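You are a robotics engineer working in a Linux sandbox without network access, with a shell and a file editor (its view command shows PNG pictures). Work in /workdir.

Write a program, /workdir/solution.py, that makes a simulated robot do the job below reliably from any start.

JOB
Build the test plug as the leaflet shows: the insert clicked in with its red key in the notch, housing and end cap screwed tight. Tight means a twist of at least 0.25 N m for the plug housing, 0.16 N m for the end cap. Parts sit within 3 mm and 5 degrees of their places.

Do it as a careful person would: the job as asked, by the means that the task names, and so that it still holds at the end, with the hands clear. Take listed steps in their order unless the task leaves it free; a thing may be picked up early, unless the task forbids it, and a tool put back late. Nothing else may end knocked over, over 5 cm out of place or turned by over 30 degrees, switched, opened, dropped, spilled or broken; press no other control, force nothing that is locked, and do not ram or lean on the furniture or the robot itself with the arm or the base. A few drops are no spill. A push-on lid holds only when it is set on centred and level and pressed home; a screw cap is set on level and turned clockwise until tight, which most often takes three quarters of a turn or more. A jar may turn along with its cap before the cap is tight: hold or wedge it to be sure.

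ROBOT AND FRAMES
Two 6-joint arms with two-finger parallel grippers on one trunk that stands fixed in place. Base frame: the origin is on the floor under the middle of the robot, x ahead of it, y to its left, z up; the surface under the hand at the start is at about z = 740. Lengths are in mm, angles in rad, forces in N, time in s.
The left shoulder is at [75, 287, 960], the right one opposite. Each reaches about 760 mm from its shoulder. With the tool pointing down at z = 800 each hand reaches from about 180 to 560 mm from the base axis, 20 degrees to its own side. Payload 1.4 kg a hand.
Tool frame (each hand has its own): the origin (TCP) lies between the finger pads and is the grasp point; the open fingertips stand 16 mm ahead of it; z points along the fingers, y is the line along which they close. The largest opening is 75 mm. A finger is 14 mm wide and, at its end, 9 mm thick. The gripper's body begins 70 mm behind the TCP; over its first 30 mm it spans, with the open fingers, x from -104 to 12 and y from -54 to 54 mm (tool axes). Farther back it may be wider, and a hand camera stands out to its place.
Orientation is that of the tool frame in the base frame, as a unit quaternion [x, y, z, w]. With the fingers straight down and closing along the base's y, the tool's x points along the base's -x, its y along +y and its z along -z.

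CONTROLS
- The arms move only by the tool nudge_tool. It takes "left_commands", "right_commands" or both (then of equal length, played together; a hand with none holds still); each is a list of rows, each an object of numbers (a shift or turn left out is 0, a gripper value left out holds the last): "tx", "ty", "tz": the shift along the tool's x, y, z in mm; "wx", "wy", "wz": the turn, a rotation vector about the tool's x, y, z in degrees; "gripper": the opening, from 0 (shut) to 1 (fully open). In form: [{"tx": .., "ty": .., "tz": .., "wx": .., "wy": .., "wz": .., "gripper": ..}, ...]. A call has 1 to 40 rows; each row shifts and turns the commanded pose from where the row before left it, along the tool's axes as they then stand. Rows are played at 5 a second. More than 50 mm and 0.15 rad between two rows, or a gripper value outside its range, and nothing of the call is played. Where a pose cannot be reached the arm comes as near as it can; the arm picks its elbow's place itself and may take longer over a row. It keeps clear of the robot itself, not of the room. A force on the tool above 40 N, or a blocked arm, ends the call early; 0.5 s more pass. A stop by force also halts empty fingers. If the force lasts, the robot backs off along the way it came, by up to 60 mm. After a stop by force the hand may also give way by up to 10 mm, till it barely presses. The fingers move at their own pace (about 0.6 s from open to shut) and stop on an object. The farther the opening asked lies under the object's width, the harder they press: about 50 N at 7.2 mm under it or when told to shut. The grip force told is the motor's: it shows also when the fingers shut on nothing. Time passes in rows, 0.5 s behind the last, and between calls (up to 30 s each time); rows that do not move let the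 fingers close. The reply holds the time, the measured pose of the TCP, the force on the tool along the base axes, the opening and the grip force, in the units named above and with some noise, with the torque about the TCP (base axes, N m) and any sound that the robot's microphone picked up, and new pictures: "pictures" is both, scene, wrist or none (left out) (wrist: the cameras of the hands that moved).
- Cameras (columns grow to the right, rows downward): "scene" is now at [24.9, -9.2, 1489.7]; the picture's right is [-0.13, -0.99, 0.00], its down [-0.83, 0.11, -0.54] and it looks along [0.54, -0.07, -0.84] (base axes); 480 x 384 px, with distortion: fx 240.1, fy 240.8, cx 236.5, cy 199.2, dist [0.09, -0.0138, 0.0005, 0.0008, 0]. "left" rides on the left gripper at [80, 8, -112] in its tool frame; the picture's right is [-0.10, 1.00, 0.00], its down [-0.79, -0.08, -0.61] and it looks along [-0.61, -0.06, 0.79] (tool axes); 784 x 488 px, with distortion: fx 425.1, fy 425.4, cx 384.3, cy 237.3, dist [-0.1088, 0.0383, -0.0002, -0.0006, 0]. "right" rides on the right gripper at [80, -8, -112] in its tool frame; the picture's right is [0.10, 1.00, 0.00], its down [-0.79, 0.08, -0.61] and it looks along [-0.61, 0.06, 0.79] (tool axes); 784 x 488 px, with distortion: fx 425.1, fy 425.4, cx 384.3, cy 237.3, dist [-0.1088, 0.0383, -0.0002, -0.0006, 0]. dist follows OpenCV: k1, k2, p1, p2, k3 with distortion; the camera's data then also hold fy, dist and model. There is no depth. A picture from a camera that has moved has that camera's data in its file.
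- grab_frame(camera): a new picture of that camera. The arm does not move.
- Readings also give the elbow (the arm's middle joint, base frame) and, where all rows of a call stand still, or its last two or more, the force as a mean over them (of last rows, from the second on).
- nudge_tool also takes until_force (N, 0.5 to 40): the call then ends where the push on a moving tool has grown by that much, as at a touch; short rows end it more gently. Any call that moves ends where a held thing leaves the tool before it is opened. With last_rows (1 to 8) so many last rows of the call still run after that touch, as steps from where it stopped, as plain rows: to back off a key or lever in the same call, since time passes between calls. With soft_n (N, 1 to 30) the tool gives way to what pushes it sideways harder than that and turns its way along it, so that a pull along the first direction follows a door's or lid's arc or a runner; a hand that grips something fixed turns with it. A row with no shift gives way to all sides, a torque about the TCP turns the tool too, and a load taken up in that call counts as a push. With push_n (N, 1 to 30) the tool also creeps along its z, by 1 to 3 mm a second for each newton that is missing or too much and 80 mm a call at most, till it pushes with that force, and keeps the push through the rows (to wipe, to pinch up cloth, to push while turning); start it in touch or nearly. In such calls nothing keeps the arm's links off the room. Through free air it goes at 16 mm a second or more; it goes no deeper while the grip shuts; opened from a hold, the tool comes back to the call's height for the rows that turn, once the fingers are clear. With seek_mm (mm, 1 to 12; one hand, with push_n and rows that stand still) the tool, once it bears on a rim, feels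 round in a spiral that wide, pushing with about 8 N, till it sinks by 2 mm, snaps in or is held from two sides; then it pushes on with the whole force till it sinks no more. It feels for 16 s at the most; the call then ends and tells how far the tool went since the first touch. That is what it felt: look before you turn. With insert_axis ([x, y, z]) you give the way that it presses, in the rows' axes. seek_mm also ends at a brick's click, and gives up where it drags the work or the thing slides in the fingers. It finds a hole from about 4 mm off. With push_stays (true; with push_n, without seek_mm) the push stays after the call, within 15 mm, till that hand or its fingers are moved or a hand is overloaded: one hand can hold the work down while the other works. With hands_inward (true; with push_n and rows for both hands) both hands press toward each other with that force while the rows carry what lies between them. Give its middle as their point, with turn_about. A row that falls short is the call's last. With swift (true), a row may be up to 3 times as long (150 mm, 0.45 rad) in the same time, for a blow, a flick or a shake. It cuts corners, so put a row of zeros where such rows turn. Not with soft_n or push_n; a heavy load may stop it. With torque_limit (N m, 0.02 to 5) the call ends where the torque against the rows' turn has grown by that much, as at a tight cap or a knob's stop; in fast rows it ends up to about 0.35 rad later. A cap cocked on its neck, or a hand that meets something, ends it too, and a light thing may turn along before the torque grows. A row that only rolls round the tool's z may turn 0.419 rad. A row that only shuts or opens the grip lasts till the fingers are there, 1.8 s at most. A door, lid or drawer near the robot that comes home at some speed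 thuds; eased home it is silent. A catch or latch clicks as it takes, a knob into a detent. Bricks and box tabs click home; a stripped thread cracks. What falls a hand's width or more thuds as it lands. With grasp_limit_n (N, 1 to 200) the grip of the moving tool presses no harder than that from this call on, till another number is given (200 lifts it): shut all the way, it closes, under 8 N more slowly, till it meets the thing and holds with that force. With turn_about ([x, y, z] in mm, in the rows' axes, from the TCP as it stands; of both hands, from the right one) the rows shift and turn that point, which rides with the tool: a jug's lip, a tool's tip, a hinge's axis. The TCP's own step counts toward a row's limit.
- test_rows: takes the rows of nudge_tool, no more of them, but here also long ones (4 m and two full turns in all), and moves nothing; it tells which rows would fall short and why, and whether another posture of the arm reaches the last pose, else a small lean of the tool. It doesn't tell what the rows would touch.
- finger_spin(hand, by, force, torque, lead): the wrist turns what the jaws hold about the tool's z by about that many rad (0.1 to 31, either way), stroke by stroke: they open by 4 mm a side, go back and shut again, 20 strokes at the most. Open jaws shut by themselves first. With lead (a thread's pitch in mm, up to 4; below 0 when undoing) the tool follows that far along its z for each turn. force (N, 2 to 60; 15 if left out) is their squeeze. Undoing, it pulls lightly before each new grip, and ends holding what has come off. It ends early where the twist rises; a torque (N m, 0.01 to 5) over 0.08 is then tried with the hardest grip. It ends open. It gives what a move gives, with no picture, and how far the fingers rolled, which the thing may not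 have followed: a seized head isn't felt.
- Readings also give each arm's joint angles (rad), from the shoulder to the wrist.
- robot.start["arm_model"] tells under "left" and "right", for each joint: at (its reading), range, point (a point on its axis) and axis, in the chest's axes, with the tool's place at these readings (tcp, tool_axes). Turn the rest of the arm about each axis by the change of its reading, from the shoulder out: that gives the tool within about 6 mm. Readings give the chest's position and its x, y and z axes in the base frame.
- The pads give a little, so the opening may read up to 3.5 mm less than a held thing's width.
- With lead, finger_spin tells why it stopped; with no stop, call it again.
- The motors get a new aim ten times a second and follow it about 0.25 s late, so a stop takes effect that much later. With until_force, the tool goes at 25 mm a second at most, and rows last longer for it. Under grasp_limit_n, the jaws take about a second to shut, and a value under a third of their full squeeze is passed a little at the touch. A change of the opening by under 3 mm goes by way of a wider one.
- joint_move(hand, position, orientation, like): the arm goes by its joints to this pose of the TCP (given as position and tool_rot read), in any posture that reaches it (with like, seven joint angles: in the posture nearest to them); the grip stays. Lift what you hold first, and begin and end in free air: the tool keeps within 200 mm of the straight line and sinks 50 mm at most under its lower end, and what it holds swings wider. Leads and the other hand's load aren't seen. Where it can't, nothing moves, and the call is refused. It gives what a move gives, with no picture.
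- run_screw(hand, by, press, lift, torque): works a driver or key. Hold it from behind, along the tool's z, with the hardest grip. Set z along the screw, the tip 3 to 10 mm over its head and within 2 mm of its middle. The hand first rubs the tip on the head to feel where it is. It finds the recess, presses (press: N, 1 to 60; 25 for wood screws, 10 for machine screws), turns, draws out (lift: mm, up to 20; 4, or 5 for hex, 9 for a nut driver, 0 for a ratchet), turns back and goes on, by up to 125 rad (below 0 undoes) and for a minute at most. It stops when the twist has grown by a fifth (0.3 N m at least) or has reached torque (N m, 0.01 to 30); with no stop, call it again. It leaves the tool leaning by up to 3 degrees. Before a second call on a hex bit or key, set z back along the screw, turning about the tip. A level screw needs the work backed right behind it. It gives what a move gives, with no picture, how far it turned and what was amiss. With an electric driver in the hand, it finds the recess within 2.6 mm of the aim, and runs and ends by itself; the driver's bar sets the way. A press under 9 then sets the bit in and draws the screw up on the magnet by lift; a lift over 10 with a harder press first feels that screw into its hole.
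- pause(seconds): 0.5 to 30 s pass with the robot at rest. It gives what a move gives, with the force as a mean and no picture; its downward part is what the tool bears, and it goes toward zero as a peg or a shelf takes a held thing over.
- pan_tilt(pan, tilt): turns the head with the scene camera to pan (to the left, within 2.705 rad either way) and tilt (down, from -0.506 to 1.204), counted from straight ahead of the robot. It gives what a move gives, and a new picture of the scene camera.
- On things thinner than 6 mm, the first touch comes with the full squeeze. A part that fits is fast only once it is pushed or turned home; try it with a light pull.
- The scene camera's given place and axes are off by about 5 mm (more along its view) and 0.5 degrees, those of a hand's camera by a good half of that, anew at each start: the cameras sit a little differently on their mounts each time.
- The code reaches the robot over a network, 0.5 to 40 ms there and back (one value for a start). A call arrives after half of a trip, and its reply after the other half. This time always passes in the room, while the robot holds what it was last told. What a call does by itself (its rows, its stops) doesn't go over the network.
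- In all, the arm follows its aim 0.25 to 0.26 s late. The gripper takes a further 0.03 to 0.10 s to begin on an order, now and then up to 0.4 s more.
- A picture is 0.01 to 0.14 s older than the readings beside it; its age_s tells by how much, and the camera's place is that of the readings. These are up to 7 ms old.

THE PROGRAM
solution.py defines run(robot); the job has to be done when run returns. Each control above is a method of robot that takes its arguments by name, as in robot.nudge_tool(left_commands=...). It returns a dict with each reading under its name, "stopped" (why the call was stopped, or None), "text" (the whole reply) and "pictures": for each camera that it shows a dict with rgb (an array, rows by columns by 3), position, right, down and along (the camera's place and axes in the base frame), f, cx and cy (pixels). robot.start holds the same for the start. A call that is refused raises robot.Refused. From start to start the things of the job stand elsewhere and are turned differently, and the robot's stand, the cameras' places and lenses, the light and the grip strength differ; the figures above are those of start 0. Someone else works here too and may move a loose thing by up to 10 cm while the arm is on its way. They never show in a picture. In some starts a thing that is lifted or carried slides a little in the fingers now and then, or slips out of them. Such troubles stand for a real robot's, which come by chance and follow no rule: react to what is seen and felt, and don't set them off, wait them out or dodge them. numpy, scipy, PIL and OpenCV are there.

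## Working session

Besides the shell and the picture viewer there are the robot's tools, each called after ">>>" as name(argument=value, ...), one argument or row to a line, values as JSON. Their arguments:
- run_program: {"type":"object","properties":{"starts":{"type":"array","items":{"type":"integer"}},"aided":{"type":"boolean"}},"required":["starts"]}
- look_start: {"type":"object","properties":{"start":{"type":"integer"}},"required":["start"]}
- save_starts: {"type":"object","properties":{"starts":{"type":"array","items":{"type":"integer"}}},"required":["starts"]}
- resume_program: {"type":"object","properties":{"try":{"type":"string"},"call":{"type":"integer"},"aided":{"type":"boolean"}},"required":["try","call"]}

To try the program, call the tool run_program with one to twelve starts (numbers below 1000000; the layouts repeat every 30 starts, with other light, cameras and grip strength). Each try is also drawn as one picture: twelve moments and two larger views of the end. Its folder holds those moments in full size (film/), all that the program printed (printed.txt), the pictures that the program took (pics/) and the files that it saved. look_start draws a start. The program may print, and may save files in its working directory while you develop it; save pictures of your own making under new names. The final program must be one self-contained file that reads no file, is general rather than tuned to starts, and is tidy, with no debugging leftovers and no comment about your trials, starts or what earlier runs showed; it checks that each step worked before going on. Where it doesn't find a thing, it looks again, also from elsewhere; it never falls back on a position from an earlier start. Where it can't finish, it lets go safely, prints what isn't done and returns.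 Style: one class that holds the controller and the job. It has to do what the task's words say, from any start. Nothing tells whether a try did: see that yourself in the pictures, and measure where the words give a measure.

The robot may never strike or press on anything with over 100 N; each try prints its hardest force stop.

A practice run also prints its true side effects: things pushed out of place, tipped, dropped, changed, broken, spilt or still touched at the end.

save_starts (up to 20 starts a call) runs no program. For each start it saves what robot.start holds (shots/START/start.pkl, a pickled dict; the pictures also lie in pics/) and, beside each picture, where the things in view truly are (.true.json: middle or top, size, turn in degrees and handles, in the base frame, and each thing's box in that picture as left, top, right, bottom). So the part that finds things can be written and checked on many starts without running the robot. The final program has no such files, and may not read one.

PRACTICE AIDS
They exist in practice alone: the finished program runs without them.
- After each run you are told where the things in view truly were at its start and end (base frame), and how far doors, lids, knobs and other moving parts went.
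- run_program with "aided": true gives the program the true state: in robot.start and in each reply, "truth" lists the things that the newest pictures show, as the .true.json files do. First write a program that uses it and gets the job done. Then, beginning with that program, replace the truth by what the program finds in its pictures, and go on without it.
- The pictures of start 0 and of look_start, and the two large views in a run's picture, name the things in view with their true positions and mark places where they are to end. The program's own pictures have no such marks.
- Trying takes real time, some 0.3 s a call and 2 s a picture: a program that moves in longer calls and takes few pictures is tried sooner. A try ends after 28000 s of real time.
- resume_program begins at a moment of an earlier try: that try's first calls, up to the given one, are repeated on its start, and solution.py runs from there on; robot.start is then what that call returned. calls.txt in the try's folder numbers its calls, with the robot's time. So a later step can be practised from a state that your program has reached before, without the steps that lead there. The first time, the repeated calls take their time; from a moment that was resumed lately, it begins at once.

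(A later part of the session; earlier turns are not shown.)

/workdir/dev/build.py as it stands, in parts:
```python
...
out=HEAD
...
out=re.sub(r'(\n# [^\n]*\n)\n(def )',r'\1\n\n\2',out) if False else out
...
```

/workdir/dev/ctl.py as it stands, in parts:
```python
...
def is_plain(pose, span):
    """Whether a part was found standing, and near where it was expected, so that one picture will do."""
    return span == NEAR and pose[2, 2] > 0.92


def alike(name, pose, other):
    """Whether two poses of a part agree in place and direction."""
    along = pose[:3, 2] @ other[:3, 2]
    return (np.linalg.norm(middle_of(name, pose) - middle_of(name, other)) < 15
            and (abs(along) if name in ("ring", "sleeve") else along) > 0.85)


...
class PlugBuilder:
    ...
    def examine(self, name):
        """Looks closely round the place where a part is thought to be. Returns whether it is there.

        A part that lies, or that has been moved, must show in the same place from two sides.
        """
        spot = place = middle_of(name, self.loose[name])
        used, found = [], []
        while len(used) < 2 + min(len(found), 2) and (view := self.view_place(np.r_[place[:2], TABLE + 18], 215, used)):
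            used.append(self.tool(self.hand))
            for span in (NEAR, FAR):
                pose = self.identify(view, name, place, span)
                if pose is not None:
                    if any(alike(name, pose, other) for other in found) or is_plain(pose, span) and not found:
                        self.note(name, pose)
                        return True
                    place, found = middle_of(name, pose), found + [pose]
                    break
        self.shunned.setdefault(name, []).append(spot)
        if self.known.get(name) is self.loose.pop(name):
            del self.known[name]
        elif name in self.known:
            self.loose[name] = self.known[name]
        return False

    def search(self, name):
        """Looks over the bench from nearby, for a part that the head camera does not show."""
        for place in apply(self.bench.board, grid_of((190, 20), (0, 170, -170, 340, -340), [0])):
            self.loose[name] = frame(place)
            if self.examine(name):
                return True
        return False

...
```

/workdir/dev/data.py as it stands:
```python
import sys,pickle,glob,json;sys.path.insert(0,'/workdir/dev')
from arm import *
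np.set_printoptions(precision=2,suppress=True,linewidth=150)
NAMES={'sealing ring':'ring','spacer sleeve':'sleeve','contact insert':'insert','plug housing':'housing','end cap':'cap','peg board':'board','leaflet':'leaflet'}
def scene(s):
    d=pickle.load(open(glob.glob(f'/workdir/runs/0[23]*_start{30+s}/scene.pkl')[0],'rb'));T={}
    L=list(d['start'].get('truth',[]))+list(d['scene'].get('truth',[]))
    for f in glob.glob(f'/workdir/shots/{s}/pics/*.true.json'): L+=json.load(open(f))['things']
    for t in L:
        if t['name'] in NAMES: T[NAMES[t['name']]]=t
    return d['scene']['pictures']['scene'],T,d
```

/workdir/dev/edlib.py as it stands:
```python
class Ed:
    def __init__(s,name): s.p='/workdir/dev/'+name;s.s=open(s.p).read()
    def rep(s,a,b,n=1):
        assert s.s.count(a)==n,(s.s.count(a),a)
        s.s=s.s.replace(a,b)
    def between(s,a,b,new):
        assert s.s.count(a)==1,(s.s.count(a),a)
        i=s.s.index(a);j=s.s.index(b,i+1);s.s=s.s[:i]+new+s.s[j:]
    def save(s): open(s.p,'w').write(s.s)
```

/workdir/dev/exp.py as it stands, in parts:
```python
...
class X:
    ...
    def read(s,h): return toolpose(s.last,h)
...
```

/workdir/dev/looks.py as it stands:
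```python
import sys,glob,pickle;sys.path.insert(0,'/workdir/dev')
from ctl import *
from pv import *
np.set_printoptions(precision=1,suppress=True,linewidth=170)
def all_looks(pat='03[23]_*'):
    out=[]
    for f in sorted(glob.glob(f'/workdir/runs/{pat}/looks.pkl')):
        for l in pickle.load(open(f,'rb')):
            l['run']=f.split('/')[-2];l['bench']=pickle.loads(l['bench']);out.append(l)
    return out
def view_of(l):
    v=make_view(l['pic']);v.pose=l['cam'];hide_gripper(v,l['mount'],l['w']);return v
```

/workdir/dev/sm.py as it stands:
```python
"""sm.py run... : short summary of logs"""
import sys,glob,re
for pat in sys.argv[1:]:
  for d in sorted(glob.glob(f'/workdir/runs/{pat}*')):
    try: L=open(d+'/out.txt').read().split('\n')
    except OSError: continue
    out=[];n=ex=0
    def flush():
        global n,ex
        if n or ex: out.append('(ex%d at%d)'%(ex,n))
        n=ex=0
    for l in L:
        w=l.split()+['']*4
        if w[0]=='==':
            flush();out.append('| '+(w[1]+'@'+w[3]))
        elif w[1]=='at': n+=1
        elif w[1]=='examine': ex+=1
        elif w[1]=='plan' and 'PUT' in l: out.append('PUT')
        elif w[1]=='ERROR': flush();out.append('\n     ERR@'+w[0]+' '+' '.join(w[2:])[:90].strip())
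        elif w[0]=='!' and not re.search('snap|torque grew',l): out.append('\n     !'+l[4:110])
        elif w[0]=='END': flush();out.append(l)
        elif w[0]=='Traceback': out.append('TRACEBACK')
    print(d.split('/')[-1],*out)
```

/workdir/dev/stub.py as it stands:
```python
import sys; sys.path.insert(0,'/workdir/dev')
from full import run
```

View /workdir/view/a.png

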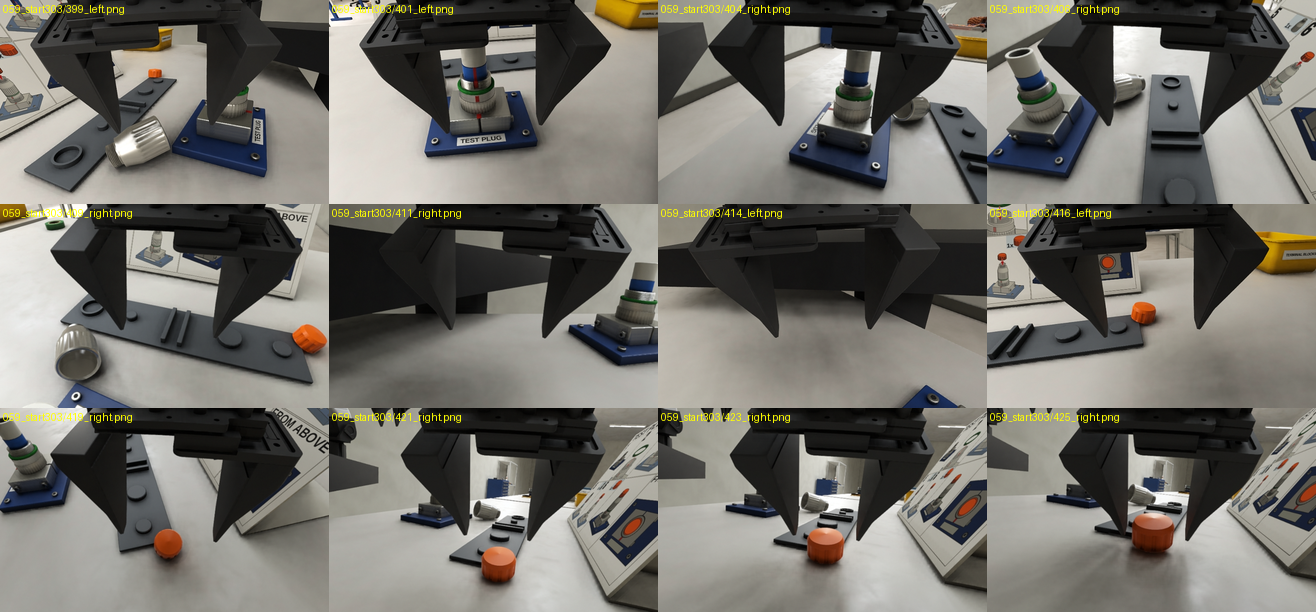

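```bash
cd /workdir; cat > dev/e20.py <<'E'
from edlib import Ed
e=Ed('ctl.py')
e.rep('''        A part that lies, or that has been moved, must show in the same place from two sides.
''','''        A part that lies, that has been moved or that has been hard to find must show in the same place from two sides.
''')
e.rep('''                    if any(alike(name, pose, other) for other in found) or is_plain(pose, span) and not found:
''','''                    plain = is_plain(pose, span) and not found and self.setbacks < 2
                    if plain or any(alike(name, pose, other) for other in found):
''')
e.save()
E
python3 dev/e20.py; python3 - <<'E'
import glob,re,numpy as np
R={'housing':[],'cap':[]}
for f in sorted(glob.glob('/workdir/runs/0[45]*/out.txt')):
    if int(f.split('/')[-2][:3])<45: continue
    ph=None;last=None;tq=[]
    def flush():
        if last and ph in R: R[ph].append((f.split('/')[-2],)+last)
    for l in open(f):
        w=l.split()
        if not w: continue
        if w[0]=='==' and w[1]!='screw' or w[0]=='END':
            flush();last=None;ph=w[1];tq=[]
        if len(w)>2 and w[1]=='torque': tq.append((float(w[2]),float(w[5].strip(']'))))
        if len(w)>2 and w[1]=='turned': last=(float(w[3]),float(w[6].strip(']')),tq[-4:]);tq=[]
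for k,v in R.items():
    a=np.array([x[1] for x in v]);print(k,len(a),np.percentile(a,[0,5,25,50,75,95,100]).round(),'Mz',np.percentile([x[2] for x in v],[0,50,100]))
    for x in v:
        if abs(x[1]-np.median(a))>60: print('  ',x)
E
```

```text
housing 52 [1440. 1444. 1449. 1453. 1456. 1462. 1484.] Mz [0.51  0.565 0.65 ]
cap 51 [   3. 1077. 1081. 1084. 1087. 1092. 1100.] Mz [0.41 0.46 0.61]
   ('058_start188', 2.83, 0.43, [(1.37, 0.27), (2.83, 0.43)])
```

```bash
cd /workdir; cp dev/stub.py solution.py; timeout 500 python3 dev/tplan.py 2>&1 | tail -5 | cut -c1-200
```

```text
25 r 0 r t0 | i 0 r t0 | s -0 r t0 | h 0 r t0 | (r t0 n16) | c 8 r t-34 PUT | (r t0 n16) 13s
26 r 1 r t0 | i 0 r t0 | s 9 l t53 PUT | h 4 l t29 | (l t1 n16) | c 0 l t0 | (l t2 n15) 11s
27 r 0 r t0 | i 4 l t29 | s 0 l t0 | h -0 r t0 | (l t0 n16) | c 5 r t24 | (l t0 n16) 6s
28 r 25 r t29 | i 3 l t24 | s 2 r t-14 | h 0 l t0 | (l t1 n15) | c 9 r t53 PUT | (l t2 n14) 16s
29 r 4 l t24 | i -0 l t0 | s 2 l t19 | h 9 l t53 PUT | (l t0 n15) | c 7 l t-14 | (l t0 n15) 11s
```

>>> run_program(
  starts=[222,223,224,225,226,228,229,230,231,233,234,235],
  aided=true,
)

```text
start 222: the program ran to its end; ended at 691 s after 245 calls; force stops 0; side effects: none; picture: runs/060_start222/film.png
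truly, at the start (base frame, mm): sealing ring middle [529.0, -191.0, 757.0], turned -130.0 degrees; spacer sleeve middle [534.0, -59.0, 751.0], turned 179.0 degrees; contact insert middle [522.0, 34.0, 765.0], turned 95.0 degrees; plug housing middle [416.0, -275.0, 777.0], turned -53.0 degrees; end cap middle [412.0, -176.0, 750.0], turned 33.0 degrees; peg board middle [529.0, -191.0, 747.0], turned -130.0 degrees; leaflet middle [687.0, -316.0, 873.0], turned -126.0 degrees
truly, at the end (base frame, mm): sealing ring middle [424.0, -70.0, 804.0], turned 6.0 degrees; contact insert middle [423.0, -70.0, 817.0], turned -134.0 degrees; plug housing middle [424.0, -71.0, 837.0], turned -155.0 degrees; end cap middle [424.0, -71.0, 866.0], turned -165.0 degrees; bench bin middle [354.0, -792.0, 782.0], turned -135.0 degrees

start 223: the program ran to its end; ended at 665 s after 239 calls; force stops 0; side effects: none; picture: runs/060_start223/film.png
truly, at the start (base frame, mm): sealing ring middle [500.0, -178.0, 757.0], turned -135.0 degrees; spacer sleeve middle [450.0, -152.0, 751.0], turned 159.0 degrees; contact insert middle [340.0, -57.0, 765.0], turned -40.0 degrees; plug housing middle [685.0, -8.0, 771.0], turned -138.0 degrees; end cap middle [359.0, -278.0, 754.0], turned -54.0 degrees; peg board middle [500.0, -178.0, 747.0], turned -135.0 degrees; leaflet middle [550.0, -402.0, 873.0], turned -140.0 degrees
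truly, at the end (base frame, mm): plug housing middle [389.0, -106.0, 837.0], turned -1.0 degrees; end cap middle [389.0, -106.0, 866.0], turned -102.0 degrees; terminal block middle [286.0, -791.0, 753.0], turned -140.0 degrees; leaflet middle [550.0, -402.0, 873.0], turned -140.0 degrees; bench bin middle [318.0, -827.0, 782.0], turned -135.0 degrees

start 224: the program ran to its end; ended at 863 s after 301 calls; force stops 0; side effects: none; picture: runs/060_start224/film.png
truly, at the start (base frame, mm): sealing ring middle [577.0, -3.0, 757.0], turned -141.0 degrees; spacer sleeve middle [439.0, -196.0, 751.0], turned -140.0 degrees; contact insert middle [691.0, 222.0, 765.0], turned -64.0 degrees; plug housing middle [501.0, 229.0, 771.0], turned 150.0 degrees; end cap middle [624.0, 154.0, 750.0], turned -98.0 degrees; peg board middle [577.0, -3.0, 747.0], turned -141.0 degrees
truly, at the end (base frame, mm): sealing ring middle [460.0, 106.0, 804.0], turned 170.0 degrees; plug housing middle [460.0, 106.0, 837.0], turned -85.0 degrees; end cap middle [460.0, 106.0, 866.0], turned -144.0 degrees; terminal block middle [357.0, -579.0, 753.0], turned -140.0 degrees; bench bin middle [389.0, -615.0, 782.0], turned -135.0 degrees; terminal block middle [421.0, -651.0, 753.0], turned -130.0 degrees

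start 225: the program ran to its end; ended at 777 s after 280 calls; force stops 0; side effects: none; picture: runs/060_start225/film.png
truly, at the start (base frame, mm): sealing ring middle [423.0, -123.0, 757.0], turned -136.0 degrees; spacer sleeve middle [602.0, -20.0, 751.0], turned -177.0 degrees; contact insert middle [569.0, 36.0, 765.0], turned 167.0 degrees; plug housing middle [471.0, 87.0, 771.0], turned -2.0 degrees; end cap middle [350.0, -256.0, 754.0], turned -154.0 degrees; peg board middle [423.0, -123.0, 747.0], turned -136.0 degrees; leaflet middle [557.0, -263.0, 873.0], turned -137.0 degrees
truly, at the end (base frame, mm): sealing ring middle [353.0, 0.0, 804.0], turned 3.0 degrees; spacer sleeve middle [354.0, 0.0, 841.0], turned 72.0 degrees; contact insert middle [353.0, 1.0, 817.0], turned -137.0 degrees; plug housing middle [354.0, 0.0, 837.0], turned 159.0 degrees; end cap middle [354.0, 0.0, 866.0], turned -92.0 degrees; terminal block middle [251.0, -685.0, 753.0], turned -140.0 degrees; bench bin middle [283.0, -721.0, 782.0], turned -135.0 degrees; terminal block middle [315.0, -757.0, 753.0], turned -130.0 degrees

start 226: the program ran to its end; ended at 677 s after 242 calls; force stops 0; side effects: none; picture: runs/060_start226/film.png
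truly, at the start (base frame, mm): sealing ring middle [453.0, -170.0, 757.0], turned -135.0 degrees; spacer sleeve middle [300.0, -189.0, 751.0], turned 95.0 degrees; contact insert middle [518.0, 23.0, 765.0], turned 47.0 degrees; plug housing middle [406.0, 29.0, 771.0], turned -68.0 degrees; end cap middle [344.0, -239.0, 756.0], turned 58.0 degrees; peg board middle [453.0, -170.0, 747.0], turned -135.0 degrees; leaflet middle [558.0, -375.0, 873.0], turned -119.0 degrees
truly, at the end (base frame, mm): sealing ring middle [354.0, -71.0, 804.0], turned 1.0 degrees; spacer sleeve middle [354.0, -70.0, 841.0], turned -39.0 degrees; contact insert middle [353.0, -70.0, 817.0], turned -138.0 degrees; plug housing middle [354.0, -71.0, 837.0], turned 141.0 degrees; end cap middle [354.0, -71.0, 866.0], turned -167.0 degrees; terminal block middle [251.0, -756.0, 753.0], turned -140.0 degrees; bench bin middle [283.0, -792.0, 782.0], turned -135.0 degrees; leaflet middle [558.0, -375.0, 873.0], turned -119.0 degrees

start 228: the program ran to its end; ended at 665 s after 240 calls; force stops 0; side effects: none; picture: runs/060_start228/film.png
truly, at the start (base frame, mm): sealing ring middle [559.0, 7.0, 757.0], turned -135.0 degrees; spacer sleeve middle [556.0, 151.0, 751.0], turned -24.0 degrees; contact insert middle [466.0, 206.0, 765.0], turned -31.0 degrees; plug housing middle [376.0, -173.0, 771.0], turned 147.0 degrees; end cap middle [494.0, -170.0, 750.0], turned -12.0 degrees; peg board middle [559.0, 7.0, 747.0], turned -135.0 degrees
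truly, at the end (base frame, mm): sealing ring middle [460.0, 106.0, 804.0], turned -165.0 degrees; plug housing middle [460.0, 106.0, 837.0], turned 121.0 degrees; end cap middle [460.0, 106.0, 866.0], turned -60.0 degrees; terminal block middle [357.0, -579.0, 753.0], turned -140.0 degrees; bench bin middle [389.0, -615.0, 782.0], turned -135.0 degrees; terminal block middle [421.0, -651.0, 753.0], turned -130.0 degrees

start 229: the program ran to its end; ended at 744 s after 267 calls; force stops 0; side effects: none; picture: runs/060_start229/film.png
truly, at the start (base frame, mm): sealing ring middle [575.0, 9.0, 757.0], turned -128.0 degrees; spacer sleeve middle [592.0, 84.0, 757.0], turned -143.0 degrees; contact insert middle [348.0, 90.0, 765.0], turned -83.0 degrees; plug housing middle [480.0, -37.0, 775.0], turned 27.0 degrees; end cap middle [366.0, -29.0, 750.0], turned 171.0 degrees; terminal block middle [322.0, -614.0, 753.0], turned -140.0 degrees; bench bin middle [354.0, -650.0, 782.0], turned -135.0 degrees; terminal block middle [386.0, -687.0, 753.0], turned -130.0 degrees; leaflet middle [625.0, -261.0, 873.0], turned -145.0 degrees; peg board middle [575.0, 9.0, 747.0], turned -128.0 degrees
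truly, at the end (base frame, mm): sealing ring middle [424.0, 71.0, 804.0], turned -155.0 degrees; plug housing middle [424.0, 71.0, 837.0], turned 14.0 degrees; end cap middle [424.0, 71.0, 866.0], turned 75.0 degrees; terminal block middle [322.0, -614.0, 753.0], turned -140.0 degrees; bench bin middle [354.0, -650.0, 782.0], turned -135.0 degrees; terminal block middle [386.0, -687.0, 753.0], turned -130.0 degrees

start 230: the program ran to its end; ended at 711 s after 257 calls; force stops 0; side effects: none; picture: runs/060_start230/film.png
truly, at the start (base frame, mm): sealing ring middle [507.0, -7.0, 757.0], turned -140.0 degrees; spacer sleeve middle [327.0, -168.0, 751.0], turned 103.0 degrees; contact insert middle [631.0, 64.0, 771.0], turned -162.0 degrees; plug housing middle [323.0, 7.0, 771.0], turned 61.0 degrees; end cap middle [592.0, 191.0, 750.0], turned -64.0 degrees; peg board middle [507.0, -7.0, 747.0], turned -140.0 degrees; leaflet middle [625.0, -199.0, 873.0], turned -132.0 degrees
truly, at the end (base frame, mm): sealing ring middle [424.0, 71.0, 804.0], turned 172.0 degrees; plug housing middle [424.0, 71.0, 837.0], turned -25.0 degrees; end cap middle [424.0, 71.0, 866.0], turned -111.0 degrees; terminal block middle [322.0, -614.0, 753.0], turned -140.0 degrees; bench bin middle [354.0, -650.0, 782.0], turned -135.0 degrees; terminal block middle [386.0, -687.0, 753.0], turned -130.0 degrees

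start 231: the program ran to its end; ended at 672 s after 249 calls; force stops 0; side effects: none; picture: runs/060_start231/film.png
truly, at the start (base frame, mm): sealing ring middle [582.0, -217.0, 757.0], turned -129.0 degrees; spacer sleeve middle [383.0, -337.0, 751.0], turned 167.0 degrees; contact insert middle [537.0, -134.0, 765.0], turned 114.0 degrees; plug housing middle [418.0, -206.0, 771.0], turned 128.0 degrees; end cap middle [521.0, -241.0, 756.0], turned -115.0 degrees; peg board middle [582.0, -217.0, 747.0], turned -129.0 degrees; leaflet middle [688.0, -398.0, 873.0], turned -124.0 degrees
truly, at the end (base frame, mm): spacer sleeve middle [459.0, -106.0, 841.0], turned 176.0 degrees; contact insert middle [459.0, -105.0, 817.0], turned -139.0 degrees; plug housing middle [460.0, -106.0, 837.0], turned -141.0 degrees; end cap middle [460.0, -106.0, 866.0], turned 11.0 degrees

start 233: the program ran to its end; ended at 843 s after 308 calls; force stops 0; side effects: none; picture: runs/060_start233/film.png
truly, at the start (base frame, mm): sealing ring middle [559.0, -205.0, 757.0], turned -135.0 degrees; spacer sleeve middle [394.0, -334.0, 751.0], turned 30.0 degrees; contact insert middle [554.0, -25.0, 765.0], turned -81.0 degrees; plug housing middle [483.0, -379.0, 771.0], turned 44.0 degrees; end cap middle [608.0, -162.0, 756.0], turned -34.0 degrees; peg board middle [559.0, -205.0, 747.0], turned -135.0 degrees
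truly, at the end (base frame, mm): sealing ring middle [459.0, -106.0, 804.0], turned 7.0 degrees; spacer sleeve middle [460.0, -106.0, 841.0], turned 90.0 degrees; contact insert middle [459.0, -105.0, 817.0], turned -135.0 degrees; plug housing middle [460.0, -106.0, 837.0], turned 103.0 degrees; end cap middle [460.0, -106.0, 866.0], turned -61.0 degrees

start 234: the program ran to its end; ended at 815 s after 294 calls; force stops 0; side effects: none; picture: runs/060_start234/film.png
truly, at the start (base frame, mm): sealing ring middle [523.0, -28.0, 757.0], turned -135.0 degrees; spacer sleeve middle [648.0, 204.0, 751.0], turned -131.0 degrees; contact insert middle [567.0, 110.0, 765.0], turned 128.0 degrees; plug housing middle [496.0, 131.0, 771.0], turned -39.0 degrees; end cap middle [283.0, -78.0, 750.0], turned 98.0 degrees; peg board middle [523.0, -28.0, 747.0], turned -135.0 degrees; leaflet middle [577.0, -191.0, 873.0], turned -134.0 degrees
truly, at the end (base frame, mm): sealing ring middle [424.0, 71.0, 804.0], turned -164.0 degrees; plug housing middle [424.0, 71.0, 837.0], turned -155.0 degrees; end cap middle [424.0, 71.0, 866.0], turned 96.0 degrees; terminal block middle [322.0, -614.0, 753.0], turned -140.0 degrees; bench bin middle [354.0, -650.0, 782.0], turned -135.0 degrees; terminal block middle [386.0, -687.0, 753.0], turned -130.0 degrees

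start 235: the program ran to its end; ended at 747 s after 252 calls; force stops 0; side effects: none; picture: runs/060_start235/film.png
truly, at the start (base frame, mm): sealing ring middle [488.0, -134.0, 757.0], turned -135.0 degrees; spacer sleeve middle [309.0, -195.0, 751.0], turned -48.0 degrees; contact insert middle [324.0, -83.0, 765.0], turned 142.0 degrees; plug housing middle [465.0, -243.0, 774.0], turned 58.0 degrees; end cap middle [216.0, -229.0, 750.0], turned -32.0 degrees; leaflet middle [584.0, -371.0, 873.0], turned -125.0 degrees; peg board middle [488.0, -134.0, 747.0], turned -135.0 degrees
truly, at the end (base frame, mm): plug housing middle [389.0, -35.0, 837.0], turned 18.0 degrees; end cap middle [389.0, -35.0, 866.0], turned -150.0 degrees; terminal block middle [286.0, -721.0, 753.0], turned -140.0 degrees; bench bin middle [318.0, -757.0, 782.0], turned -135.0 degrees; terminal block middle [350.0, -793.0, 753.0], turned -130.0 degrees
```

```bash
cd /workdir; python3 dev/sm.py 060 | cut -c1-330
```

```text
060_start222 | ring@3 (ex3 at5) | insert@36 PUT PUT (ex2 at6) | sleeve@88 (ex1 at5) | housing@113 (ex1 at5) | screw@137 (ex0 at1) | cap@180 (ex1 at5) | screw@206 (ex0 at1) END t 691 real 888
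060_start223 | ring@3 (ex3 at5) | insert@46 (ex1 at6) | sleeve@73 (ex1 at4) | housing@96 PUT (ex2 at6) | screw@139 (ex0 at1) | cap@182 (ex1 at5) | screw@206 (ex0 at1) END t 665 real 885
060_start224 | ring@3 (ex3 at6) 
     ERR@50 the ring does not sit where it should | ring@52 (ex0 at7) | insert@83 PUT (ex2 at7) | sleeve@132 (ex1 at8) | housing@164 (ex1 at6) | screw@191 (ex0 at1) | cap@234 (ex1 at8) | screw@267 (ex0 at1) END t 863 real 1070
060_start225 | ring@3 (ex5 at7) | insert@49 (ex1 at11) | sleeve@90 PUT (ex2 at10) | housing@142 (ex1 at6) | screw@168 (ex0 at1) | cap@211 (ex1 at5) | screw@235 (ex0 at1) END t 777 real 1012
060_start226 | ring@3 (ex3 at5) | insert@43 (ex1 at8) | sleeve@80 (ex1 at6) | housing@107 (ex1 at6) | screw@133 
     ! 174 ["right hand out of reach, approached as far as the arm can: row 1 (row 1: the arm can't take that po 
     ERR@174 the right arm fell short | housing@176 | screw@176 (ex0 at1) | cap@186 (ex1 at5) | screw@210 (ex0 at1) END t 677 real 859
060_start228 | ring@3 (ex3 at5) | insert@36 (ex1 at6) | sleeve@63 (ex1 at8) | housing@96 (ex1 at5) | screw@132 (ex0 at1) | cap@175 (ex1 at8) | screw@205 (ex0 at1) END t 665 real 851
060_start229 | ring@3 (ex3 at5) | insert@36 (ex1 at5) | sleeve@61 (ex1 at1) 
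     ERR@79 the fingers reach too far down the sleeve | sleeve@87 (ex3 at9) | housing@124 (ex1 at5) | screw@148 (ex0 at1) | cap@192 (ex1 at10) | screw@229 (ex0 at1) END t 744 real 970
060_start230 | ring@3 (ex3 at5) | insert@37 PUT (ex2 at9) | sleeve@87 (ex1 at6) | housing@124 (ex1 at6) | screw@150 (ex0 at1) | cap@192 (ex1 at5) | screw@216 (ex0 at1) END t 711 real 900
060_start231 | ring@3 (ex3 at5) | insert@43 (ex3 at11) | sleeve@88 (ex1 at9) | housing@120 (ex1 at4) | screw@142 (ex0 at1) | cap@186 (ex1 at5) | screw@214 (ex0 at1) END t 672 real 857
060_start233 | ring@3 (ex3 at5) | insert@37 (ex1 at13) 
     ERR@102 the fingers missed the insert | insert@104 (ex0 at8) | sleeve@139 (ex1 at5) | housing@163 
     ! 176 ['stopped in row 12 (right hand): the held thing left the tool; the commanded pose is now the measure (ex1 at0) 
     ERR@176 the housing slipped out of the fingers | housing@178 (ex1 at5) | screw@203 (ex0 at1) | cap@246 (ex1 at5) | screw@274 (ex0 at1) END t 843 real 1112
060_start234 | ring@3 (ex3 at5) | insert@40 (ex1 at1) 
     ERR@62 the left arm does not reach | insert@63 
     ERR@63 the insert does not sit right in the fingers | insert@69 (ex2 at8) | sleeve@104 (ex1 at14) | housing@150 (ex1 at6) | screw@179 (ex0 at1) | cap@224 (ex1 at6) | screw@253 (ex0 at1) END t 815 real 1002
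060_start235 | ring@3 (ex5 at6) | insert@40 (ex1 at6) | sleeve@67 (ex3 at5) | housing@93 (ex1 at5) | screw@117 (ex0 at1) | cap@159 PUT (ex2 at11) | screw@218 (ex0 at1) END t 747 real 1003
```

```bash
cd /workdir; sed -n '1,/== insert/p' runs/060_start224/out.txt | tail -n +8 | cut -c1-170; echo; sed -n '/== insert/,/== sleeve/p' runs/060_start233/out.txt | tail -n +7| cut -c1-170; echo; sed -n '/== insert/,/== sleeve/p' runs/060_start234/out.txt | head -16 | cut -c1-170
```

```text
26 pick ring l r 0.78/1.00 [577.2 -12.  756.9] [-0.3  0. ] 
28 pick ring l r 0.76/1.00 [577.  -12.3 756.6] [-0.4  0.3] 
30 pick ring l r 0.70/1.00 [576.8 -12.2 756.8] [-0.3  0.2] 
38    at [ 1.   0.9 96.4] [-0.8 -4.1]   h0.79/0.78 f0.74/0.66 G [-0.5 -0.2  9.6]
40    at [-1.4 -2.4 84.1] [ 0.9 -0.1]   h0.82/0.78 f0.78/0.63 G [-0.5 -0.3  9.6]
42    at [ 0.6  0.3 77.4] [-0.1  0.1]   h0.75/0.78 f0.86/0.58 G [-0.4 -0.2  9.4]
44    at [-0.3 -0.  70.9] [0.2 0. ]   h0.73/0.75 f0.86/0.61 G [-0.4 -0.2  9.4]
48 inspect l r 0.32/1.00 [459.3 100.9 805.5] [ 1.2 -1. ]  f0.86/0.54
48    at [-0.3  0.1 62.8] [-1.5 -0.1]   G 
50 inspect l r 0.35/1.00 [459.8 101.2 805.4] [0.6 0.1]  f0.86/0.58
50    at [-0.6 -0.4 62.6] [-0.4 -0.5]   G 
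50 ERROR the ring does not sit where it should
== ring call 52 t 177 setbacks 1
58 survey ring m 0.69 s 0.69/1.00 rel [ 0.   0.4 66.2] mid [459.  101.7 810.9] tilt 13 TRUE ([460.0, 106.0, 811.0], 12)  f0.90/0.70 f0.82/0.73 f0.89/0.71
58 plan ring 3.1 left az 270 tilt 0 
60 pick ring l r 0.74/1.00 [457.2 103.1 807.5] [9.1 9.4] 
62 pick ring l r 0.69/1.00 [456.9 101.9 807.7] [8.5 8.3] 
64 pick ring l r 0.65/1.00 [456.5 100.4 808.2] [8.6 8.1] 
69    at [-1.7 -0.5 98.3] [-0.6  0.9]   h0.77/0.85 f0.82/0.62 G [ 0.2 -0.  12.5]
71    at [-0.3  1.  79.9] [0.  0.9]   h0.76/0.85 f0.85/0.52 G [ 0.3  0.  12.4]
73    at [-0.1  1.  77.5] [-0.1  0.1]   h0.70/0.85 f0.86/0.52 G [ 0.3  0.  12.4]
75    at [-0.9 -0.  78.7] [-0.  -0.1]   h0.75/0.85 f0.86/0.52 G [ 0.3  0.  12.4]
77    at [ 0.1  0.1 77.5] [ 0.1 -0.2]   h0.75/0.85 f0.87/0.52 G [ 0.4  0.  12.3]
79    at [-0.5 -0.5 64.5] [ 0.1 -0.7]   h0.61/0.80 f0.87/0.54 G [-0.   0.1 12.8]
83 inspect l r 0.61/1.00 [459.2 101.7 801.8] [-1.8 -0.2]  f0.88/0.59
83    at [-0.2 -0.2 59.1] [1.1 1.4]   G 
== insert call 83 t 266 setbacks 0

54 pick insert l i 0.73/1.00 [580.6  42.2 738. ] [-0.3 -0.5] 
62    at [ 3.8 -2.5 94.7] [-5.3 -0.2] spin 0.1  h0.55/0.75 f0.78/0.48 G [17.5 -1.  38.8]
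64    at [-1.7  3.7 84.3] [0.8 0.1] spin -0.6  h0.56/0.75 f0.76/0.42 G [17.4 -1.  38.9]
66    at [-0.4 -0.7 79.9] [-0.   0.4] spin -0.0  h0.57/0.75 f0.80/0.44 G [17.6 -0.9 38.9]
68    at [-0.6 -0.1 78.9] [0.  0.1] spin 0.1  h0.57/0.75 f0.79/0.44 G [17.6 -0.8 38.8]
70    at [-1.4 -0.5 66.4] [ 0.2 -0.3] spin -0.3  h0.48/0.67 f0.85/0.38 G [17.9 -0.7 38.4]
73    at [ 0.7  1.9 77.3] [0.1 0. ] spin -0.3  h0.56/0.75 f0.80/0.43 G [17.5 -0.8 38.8]
75    at [-0.  -0.7 76.4] [-0.2  0.4] spin -2.2  h0.57/0.76 f0.80/0.43 G [17.4 -0.5 38.8]
77    at [ 0.7  0.3 78.6] [0.1 0.1] spin -0.9  h0.57/0.76 f0.80/0.43 G [17.4 -0.4 38.9]
79    at [-1.8 -0.3 70.8] [ 0.2 -0.3] spin -1.1  h0.47/0.69 f0.84/0.37 G [17.7 -0.4 38.5]
82    at [-0.5 -0.6 79.4] [0.5 0.1] spin 0.1  h0.64/0.75 f0.78/0.44 G [17.5 -0.4 38.4]
84    at [ 0.1  0.1 77.8] [-0.3  0.2] spin -0.1  h0.57/0.75 f0.77/0.44 G [17.5 -0.3 38.6]
86    at [-0.6 -0.7 54.8] [-0.5  0.1] spin 0.2  h0.52/0.63 f0.87/0.46 G [17.9 -0.3 38.1]
88    at [-1.7 -0.3 50.2] [ 0.1 -0.4] spin 0.2  h0.51/0.60 f0.86/0.49 G [17.5 -0.5 38.2]
102 ERROR the fingers missed the insert
== insert call 104 t 270 setbacks 1
111 survey insert m 0.65 s 0.66/1.00 rel [-0.1 -0.5 50.7] mid [460.9 -97.5 818.1] tilt 1 TRUE ([459.0, -105.0, 818.0], 0)  f0.90/0.68 f0.85/0.59 f0.90/0.77
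111 plan insert 3.5 right az 165 tilt 0 
113 pick insert r i 0.70/1.00 [462.1 -99.  792.5] [-0.5  0.1] 
115 pick insert r i 0.67/1.00 [462.  -98.4 792.2] [-0.8 -0.1] 
117 pick insert r i 0.64/1.00 [461.3 -96.7 793.7] [-0.9 -0.7] 
122    at [ 0.3  1.  95.2] [-0.3 -0.1] spin -1.4  h0.60/0.72 f0.82/0.80 G [ 1.1  0.  43.9]
124    at [ 0.4 -1.3 80.3] [ 0.9 -0.4] spin 0.1  h0.58/0.71 f0.83/0.82 G [ 0.9 -0.2 44.1]
126    at [-1.   0.4 77.6] [-0.3  0.3] spin 0.0  h0.64/0.72 f0.83/0.81 G [ 0.8  0.  44.6]
128    at [ 0.7 -0.7 78.1] [-0.1 -0.2] spin -0.1  h0.65/0.71 f0.85/0.79 G [ 0.8 -0.1 44.5]
130    at [-0.  -0.3 77.8] [ 0.1 -0. ] spin -0.3  h0.64/0.72 f0.83/0.81 G [ 0.8 -0.  44.7]
132    at [-0.4 -0.3 54.8] [0.7 0.5] spin 0.1  h0.50/0.56 f0.87/0.78 G [ 0.8  0.3 44. ]
134    at [-0.3 -0.4 50.3] [0.5 0.4] spin 0.2  h0.49/0.57 f0.87/0.78 G [ 1.   0.2 43.9]
   ! 135 ['heard: snap']
139 inspect r i 0.68/1.00 [460.9 -97.7 792.1] [-0.4  0.1]  f0.84/0.74
139    at [-0.3 -0.3 49.2] [0.3 0.2]   G 
== sleeve call 139 t 378 setbacks 0

== insert call 40 t 124 setbacks 0
50 examine r i 0.75/1.00 [565.6 111.5 738. ] [-0.2  0.2]  f0.78/0.98 f0.77/0.90 f0.79/1.00
50 plan insert 4.7 left az 90 tilt -10 
53 pick insert l i 0.74/1.00 [563.8 107.8 739.5] [ 0.  -0.3] 
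55 pick insert l i 0.72/1.00 [563.3 107.5 739.3] [-0.1 -0.2] 
57 pick insert l i 0.76/1.00 [563.1 107.8 739.1] [-0.  -0.4] 
62    at [-0.7  0.4 93.6] [-0.1  0.3] spin 35.4  h0.72/0.64 f0.80/0.70 G [-7.5 -0.  45.6]
62 ERROR the left arm does not reach
== insert call 63 t 196 setbacks 1
63 ERROR the insert does not sit right in the fingers
== insert call 69 t 211 setbacks 2
73 examine l i 0.69/1.00 [438.7 204.  737.4] [-0.  -0.3]  h0.78/0.61
75 examine l i 0.71/1.00 [439.4 207.6 737.2] [-0.  -0.6] 
75 plan insert 0.7 left az 135 tilt -5 
77 pick insert l i 0.66/1.00 [438.5 206.9 737.5] [ 0.3 -0.7] 
79 pick insert l i 0.64/1.00 [438.3 205.  737.5] [ 0.1 -0.5] 
```

```bash
cd /workdir; python3 - <<'E'
import glob,re,numpy as np,collections
R=collections.defaultdict(list)
for f in sorted(glob.glob('/workdir/runs/0[456]*/out.txt')):
    if int(f.split('/')[-2][:3])<45: continue
    L=open(f).read().split('\n');ph=None;z=None
    for i,l in enumerate(L):
        w=l.split()+['']*3
        if w[0]=='==': ph=w[1];z=None
        if w[1]=='at' and ' h' in l: z=float(re.search(r'\[([^\]]*)\]',l)[1].split()[2])
        if w[1]=='inspect' and z is not None:
            bad=any('does not sit where' in x for x in L[i:i+6]);R[ph].append((z,bad,f.split('/')[-2]));z=None
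for k,v in R.items():
    print(k,len(v),np.percentile([x[0] for x in v],[0,10,50,90,100]).round(1),'top',[(x[0],x[1]) for x in sorted(v)[-6:]],'bad',[x for x in v if x[1]])
E
```

```text
ring 70 [60.4 62.8 65.6 69.3 71.3] top [(69.7, False), (70.2, False), (70.9, True), (71.2, False), (71.3, False), (71.3, False)] bad [(70.9, True, '060_start224')]
insert 65 [47.  49.9 50.6 54.4 58.2] top [(54.5, False), (55.4, False), (55.5, False), (55.7, False), (56.2, False), (58.2, False)] bad []
sleeve 64 [87.6 87.9 88.3 89.  90.5] top [(89.2, False), (89.2, False), (89.2, False), (89.7, False), (89.8, False), (90.5, False)] bad []
housing 63 [ 69.5  69.9  70.2  70.4 126.7] top [(70.4, False), (70.4, False), (70.5, False), (70.5, False), (125.6, False), (126.7, False)] bad []
cap 62 [115.7 116.4 116.7 118.4 121.7] top [(118.7, False), (118.7, False), (118.9, False), (119.2, False), (120.8, False), (121.7, False)] bad []
```

>>> run_program(
  starts=[236,237,238,239,240,241,242,243,244,245,246,247],
  aided=true,
)

```text
start 236: the program ran to its end; ended at 758 s after 269 calls; force stops 0; side effects: none; picture: runs/061_start236/film.png
truly, at the start (base frame, mm): sealing ring middle [523.0, -99.0, 757.0], turned -135.0 degrees; spacer sleeve middle [679.0, 79.0, 751.0], turned 24.0 degrees; contact insert middle [449.0, -211.0, 771.0], turned 19.0 degrees; plug housing middle [618.0, 156.0, 771.0], turned 23.0 degrees; end cap middle [344.0, -55.0, 750.0], turned 115.0 degrees; peg board middle [523.0, -99.0, 747.0], turned -135.0 degrees
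truly, at the end (base frame, mm): sealing ring middle [424.0, 1.0, 804.0], turned 57.0 degrees; plug housing middle [424.0, 0.0, 837.0], turned -34.0 degrees; end cap middle [424.0, 0.0, 866.0], turned 146.0 degrees; terminal block middle [322.0, -685.0, 753.0], turned -140.0 degrees; bench bin middle [354.0, -721.0, 782.0], turned -135.0 degrees; terminal block middle [386.0, -757.0, 753.0], turned -130.0 degrees

start 237: the program ran to its end; ended at 697 s after 256 calls; force stops 0; side effects: none; picture: runs/061_start237/film.png
truly, at the start (base frame, mm): sealing ring middle [405.0, -134.0, 757.0], turned -136.0 degrees; spacer sleeve middle [421.0, 98.0, 751.0], turned -17.0 degrees; contact insert middle [563.0, 35.0, 765.0], turned 154.0 degrees; plug housing middle [411.0, -243.0, 771.0], turned 103.0 degrees; end cap middle [525.0, -9.0, 754.0], turned -7.0 degrees; peg board middle [405.0, -134.0, 747.0], turned -136.0 degrees; leaflet middle [614.0, -280.0, 873.0], turned -127.0 degrees
truly, at the end (base frame, mm): sealing ring middle [354.0, 0.0, 804.0], turned 4.0 degrees; plug housing middle [354.0, 0.0, 837.0], turned -178.0 degrees; end cap middle [354.0, 0.0, 866.0], turned -67.0 degrees; terminal block middle [251.0, -685.0, 753.0], turned -140.0 degrees; bench bin middle [283.0, -721.0, 782.0], turned -135.0 degrees; terminal block middle [315.0, -757.0, 753.0], turned -130.0 degrees

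start 238: the program ran to its end; ended at 1489 s after 552 calls; force stops 0; side effects: none; picture: runs/061_start238/film.png
truly, at the start (base frame, mm): sealing ring middle [612.0, -77.0, 757.0], turned -140.0 degrees; spacer sleeve middle [433.0, -124.0, 751.0], turned -88.0 degrees; contact insert middle [479.0, -71.0, 765.0], turned 163.0 degrees; plug housing middle [354.0, -20.0, 771.0], turned 1.0 degrees; end cap middle [686.0, -42.0, 756.0], turned 29.0 degrees; peg board middle [612.0, -77.0, 747.0], turned -140.0 degrees
truly, at the end (base frame, mm): sealing ring middle [460.0, 35.0, 804.0], turned 110.0 degrees; plug housing middle [460.0, 35.0, 837.0], turned 93.0 degrees; end cap middle [460.0, 35.0, 866.0], turned 43.0 degrees; terminal block middle [357.0, -650.0, 753.0], turned -140.0 degrees; bench bin middle [389.0, -686.0, 782.0], turned -135.0 degrees; terminal block middle [421.0, -722.0, 753.0], turned -130.0 degrees

start 239: the program ran to its end; ended at 748 s after 270 calls; force stops 0; side effects: none; picture: runs/061_start239/film.png
truly, at the start (base frame, mm): sealing ring middle [523.0, -28.0, 757.0], turned -135.0 degrees; spacer sleeve middle [571.0, 138.0, 751.0], turned 13.0 degrees; contact insert middle [326.0, -2.0, 765.0], turned -85.0 degrees; plug housing middle [674.0, 25.0, 771.0], turned -75.0 degrees; end cap middle [486.0, 126.0, 750.0], turned -28.0 degrees; terminal block middle [322.0, -614.0, 753.0], turned -140.0 degrees; bench bin middle [354.0, -650.0, 782.0], turned -135.0 degrees; terminal block middle [386.0, -687.0, 753.0], turned -130.0 degrees; peg board middle [523.0, -28.0, 747.0], turned -135.0 degrees
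truly, at the end (base frame, mm): sealing ring middle [425.0, 71.0, 804.0], turned -45.0 degrees; plug housing middle [424.0, 71.0, 837.0], turned -56.0 degrees; end cap middle [424.0, 71.0, 866.0], turned 148.0 degrees; terminal block middle [322.0, -614.0, 753.0], turned -140.0 degrees; bench bin middle [354.0, -650.0, 782.0], turned -135.0 degrees; terminal block middle [386.0, -687.0, 753.0], turned -130.0 degrees

start 240: the program ran to its end; ended at 787 s after 277 calls; force stops 0; side effects: none; picture: runs/061_start240/film.png
truly, at the start (base frame, mm): sealing ring middle [604.0, -39.0, 757.0], turned -133.0 degrees; spacer sleeve middle [419.0, -38.0, 751.0], turned 118.0 degrees; contact insert middle [634.0, 113.0, 765.0], turned 165.0 degrees; plug housing middle [380.0, -144.0, 771.0], turned 150.0 degrees; end cap middle [421.0, -227.0, 750.0], turned 65.0 degrees; peg board middle [604.0, -39.0, 747.0], turned -133.0 degrees; leaflet middle [722.0, -181.0, 873.0], turned -129.0 degrees
truly, at the end (base frame, mm): sealing ring middle [495.0, 71.0, 804.0], turned 39.0 degrees; plug housing middle [495.0, 71.0, 837.0], turned 111.0 degrees; end cap middle [495.0, 71.0, 866.0], turned 94.0 degrees; terminal block middle [392.0, -614.0, 753.0], turned -140.0 degrees; bench bin middle [424.0, -651.0, 782.0], turned -135.0 degrees; terminal block middle [456.0, -687.0, 753.0], turned -130.0 degrees

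start 241: the program ran to its end; ended at 679 s after 238 calls; force stops 0; side effects: none; picture: runs/061_start241/film.png
truly, at the start (base frame, mm): sealing ring middle [422.0, -170.0, 757.0], turned -137.0 degrees; spacer sleeve middle [245.0, -207.0, 751.0], turned -64.0 degrees; contact insert middle [398.0, 104.0, 765.0], turned -14.0 degrees; plug housing middle [493.0, -42.0, 776.0], turned -113.0 degrees; end cap middle [337.0, -300.0, 755.0], turned -128.0 degrees; leaflet middle [500.0, -370.0, 873.0], turned -138.0 degrees; peg board middle [422.0, -170.0, 747.0], turned -137.0 degrees
truly, at the end (base frame, mm): spacer sleeve middle [318.0, -36.0, 841.0], turned -140.0 degrees; plug housing middle [318.0, -35.0, 837.0], turned -92.0 degrees; end cap middle [318.0, -35.0, 866.0], turned 126.0 degrees; terminal block middle [216.0, -720.0, 753.0], turned -140.0 degrees; bench bin middle [248.0, -757.0, 782.0], turned -135.0 degrees; leaflet middle [500.0, -370.0, 873.0], turned -138.0 degrees; terminal block middle [279.0, -793.0, 753.0], turned -130.0 degrees

start 242: the program ran to its end; ended at 735 s after 259 calls; force stops 0; side effects: none; picture: runs/061_start242/film.png
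truly, at the start (base frame, mm): sealing ring middle [523.0, 170.0, 757.0], turned -45.0 degrees; spacer sleeve middle [486.0, 21.0, 751.0], turned -19.0 degrees; contact insert middle [688.0, -73.0, 765.0], turned -172.0 degrees; plug housing middle [412.0, 332.0, 771.0], turned -51.0 degrees; end cap middle [315.0, 101.0, 750.0], turned 65.0 degrees; peg board middle [523.0, 170.0, 747.0], turned -45.0 degrees
truly, at the end (base frame, mm): sealing ring middle [424.0, 71.0, 804.0], turned -178.0 degrees; plug housing middle [424.0, 71.0, 837.0], turned -112.0 degrees; end cap middle [424.0, 71.0, 866.0], turned 49.0 degrees

start 243: the program ran to its end; ended at 727 s after 256 calls; force stops 0; side effects: none; picture: runs/061_start243/film.png
truly, at the start (base frame, mm): sealing ring middle [466.0, -116.0, 757.0], turned -131.0 degrees; spacer sleeve middle [285.0, -68.0, 751.0], turned -63.0 degrees; contact insert middle [501.0, -46.0, 771.0], turned 85.0 degrees; plug housing middle [508.0, 21.0, 774.0], turned -126.0 degrees; end cap middle [375.0, -260.0, 754.0], turned 100.0 degrees; peg board middle [466.0, -116.0, 747.0], turned -131.0 degrees; leaflet middle [658.0, -241.0, 873.0], turned -132.0 degrees
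truly, at the end (base frame, mm): sealing ring middle [353.0, 0.0, 804.0], turned 5.0 degrees; spacer sleeve middle [354.0, 0.0, 841.0], turned -138.0 degrees; contact insert middle [353.0, 1.0, 817.0], turned -135.0 degrees; plug housing middle [354.0, 0.0, 837.0], turned 43.0 degrees; end cap middle [354.0, 0.0, 866.0], turned -173.0 degrees; terminal block middle [251.0, -685.0, 753.0], turned -140.0 degrees; bench bin middle [283.0, -721.0, 782.0], turned -135.0 degrees; terminal block middle [315.0, -757.0, 753.0], turned -130.0 degrees

start 244: the program ran to its end; ended at 686 s after 234 calls; force stops 0; side effects: none; picture: runs/061_start244/film.png
truly, at the start (base frame, mm): sealing ring middle [417.0, -134.0, 757.0], turned -135.0 degrees; spacer sleeve middle [230.0, -269.0, 751.0], turned 107.0 degrees; contact insert middle [508.0, -74.0, 771.0], turned -124.0 degrees; plug housing middle [514.0, 127.0, 771.0], turned -123.0 degrees; end cap middle [256.0, -138.0, 750.0], turned 90.0 degrees; peg board middle [417.0, -134.0, 747.0], turned -135.0 degrees; leaflet middle [640.0, -201.0, 873.0], turned -140.0 degrees
truly, at the end (base frame, mm): sealing ring middle [318.0, -35.0, 804.0], turned -1.0 degrees; spacer sleeve middle [319.0, -35.0, 841.0], turned 31.0 degrees; plug housing middle [318.0, -35.0, 837.0], turned 44.0 degrees; end cap middle [318.0, -35.0, 866.0], turned -139.0 degrees; terminal block middle [216.0, -721.0, 753.0], turned -140.0 degrees; bench bin middle [247.0, -757.0, 782.0], turned -135.0 degrees; terminal block middle [279.0, -793.0, 753.0], turned -130.0 degrees

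start 245: the program ran to its end; ended at 815 s after 291 calls; force stops 0; side effects: none; picture: runs/061_start245/film.png
truly, at the start (base frame, mm): sealing ring middle [523.0, -170.0, 757.0], turned -135.0 degrees; spacer sleeve middle [595.0, -141.0, 757.0], turned 97.0 degrees; contact insert middle [520.0, 1.0, 765.0], turned 0.0 degrees; plug housing middle [325.0, -159.0, 771.0], turned -175.0 degrees; end cap middle [462.0, -324.0, 750.0], turned -8.0 degrees; peg board middle [523.0, -170.0, 747.0], turned -135.0 degrees; leaflet middle [693.0, -320.0, 873.0], turned -140.0 degrees
truly, at the end (base frame, mm): sealing ring middle [425.0, -71.0, 804.0], turned 37.0 degrees; plug housing middle [424.0, -71.0, 837.0], turned 56.0 degrees; end cap middle [424.0, -71.0, 866.0], turned -47.0 degrees; terminal block middle [322.0, -756.0, 753.0], turned -140.0 degrees; bench bin middle [354.0, -792.0, 782.0], turned -135.0 degrees

start 246: the program ran to its end; ended at 778 s after 268 calls; force stops 0; side effects: none; picture: runs/061_start246/film.png
truly, at the start (base frame, mm): sealing ring middle [523.0, -99.0, 757.0], turned -135.0 degrees; spacer sleeve middle [309.0, -125.0, 751.0], turned 2.0 degrees; contact insert middle [622.0, 151.0, 765.0], turned 102.0 degrees; plug housing middle [518.0, 97.0, 771.0], turned 45.0 degrees; end cap middle [273.0, -199.0, 750.0], turned -71.0 degrees; peg board middle [523.0, -99.0, 747.0], turned -135.0 degrees
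truly, at the end (base frame, mm): plug housing middle [424.0, 0.0, 837.0], turned 169.0 degrees; end cap middle [424.0, 0.0, 866.0], turned 152.0 degrees; terminal block middle [322.0, -685.0, 753.0], turned -140.0 degrees; bench bin middle [354.0, -721.0, 782.0], turned -135.0 degrees; terminal block middle [386.0, -757.0, 753.0], turned -130.0 degrees

start 247: the program ran to its end; ended at 746 s after 266 calls; force stops 0; side effects: none; picture: runs/061_start247/film.png
truly, at the start (base frame, mm): sealing ring middle [523.0, -28.0, 757.0], turned -135.0 degrees; spacer sleeve middle [720.0, 178.0, 751.0], turned 145.0 degrees; contact insert middle [562.0, -95.0, 765.0], turned -128.0 degrees; plug housing middle [397.0, -46.0, 771.0], turned -176.0 degrees; end cap middle [508.0, -142.0, 750.0], turned -37.0 degrees; peg board middle [523.0, -28.0, 747.0], turned -135.0 degrees; leaflet middle [687.0, -172.0, 873.0], turned -139.0 degrees
truly, at the end (base frame, mm): sealing ring middle [424.0, 71.0, 804.0], turned 30.0 degrees; plug housing middle [424.0, 71.0, 837.0], turned -51.0 degrees; end cap middle [424.0, 71.0, 866.0], turned 126.0 degrees; terminal block middle [322.0, -614.0, 753.0], turned -140.0 degrees; bench bin middle [354.0, -650.0, 782.0], turned -135.0 degrees; terminal block middle [386.0, -687.0, 753.0], turned -130.0 degrees
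```

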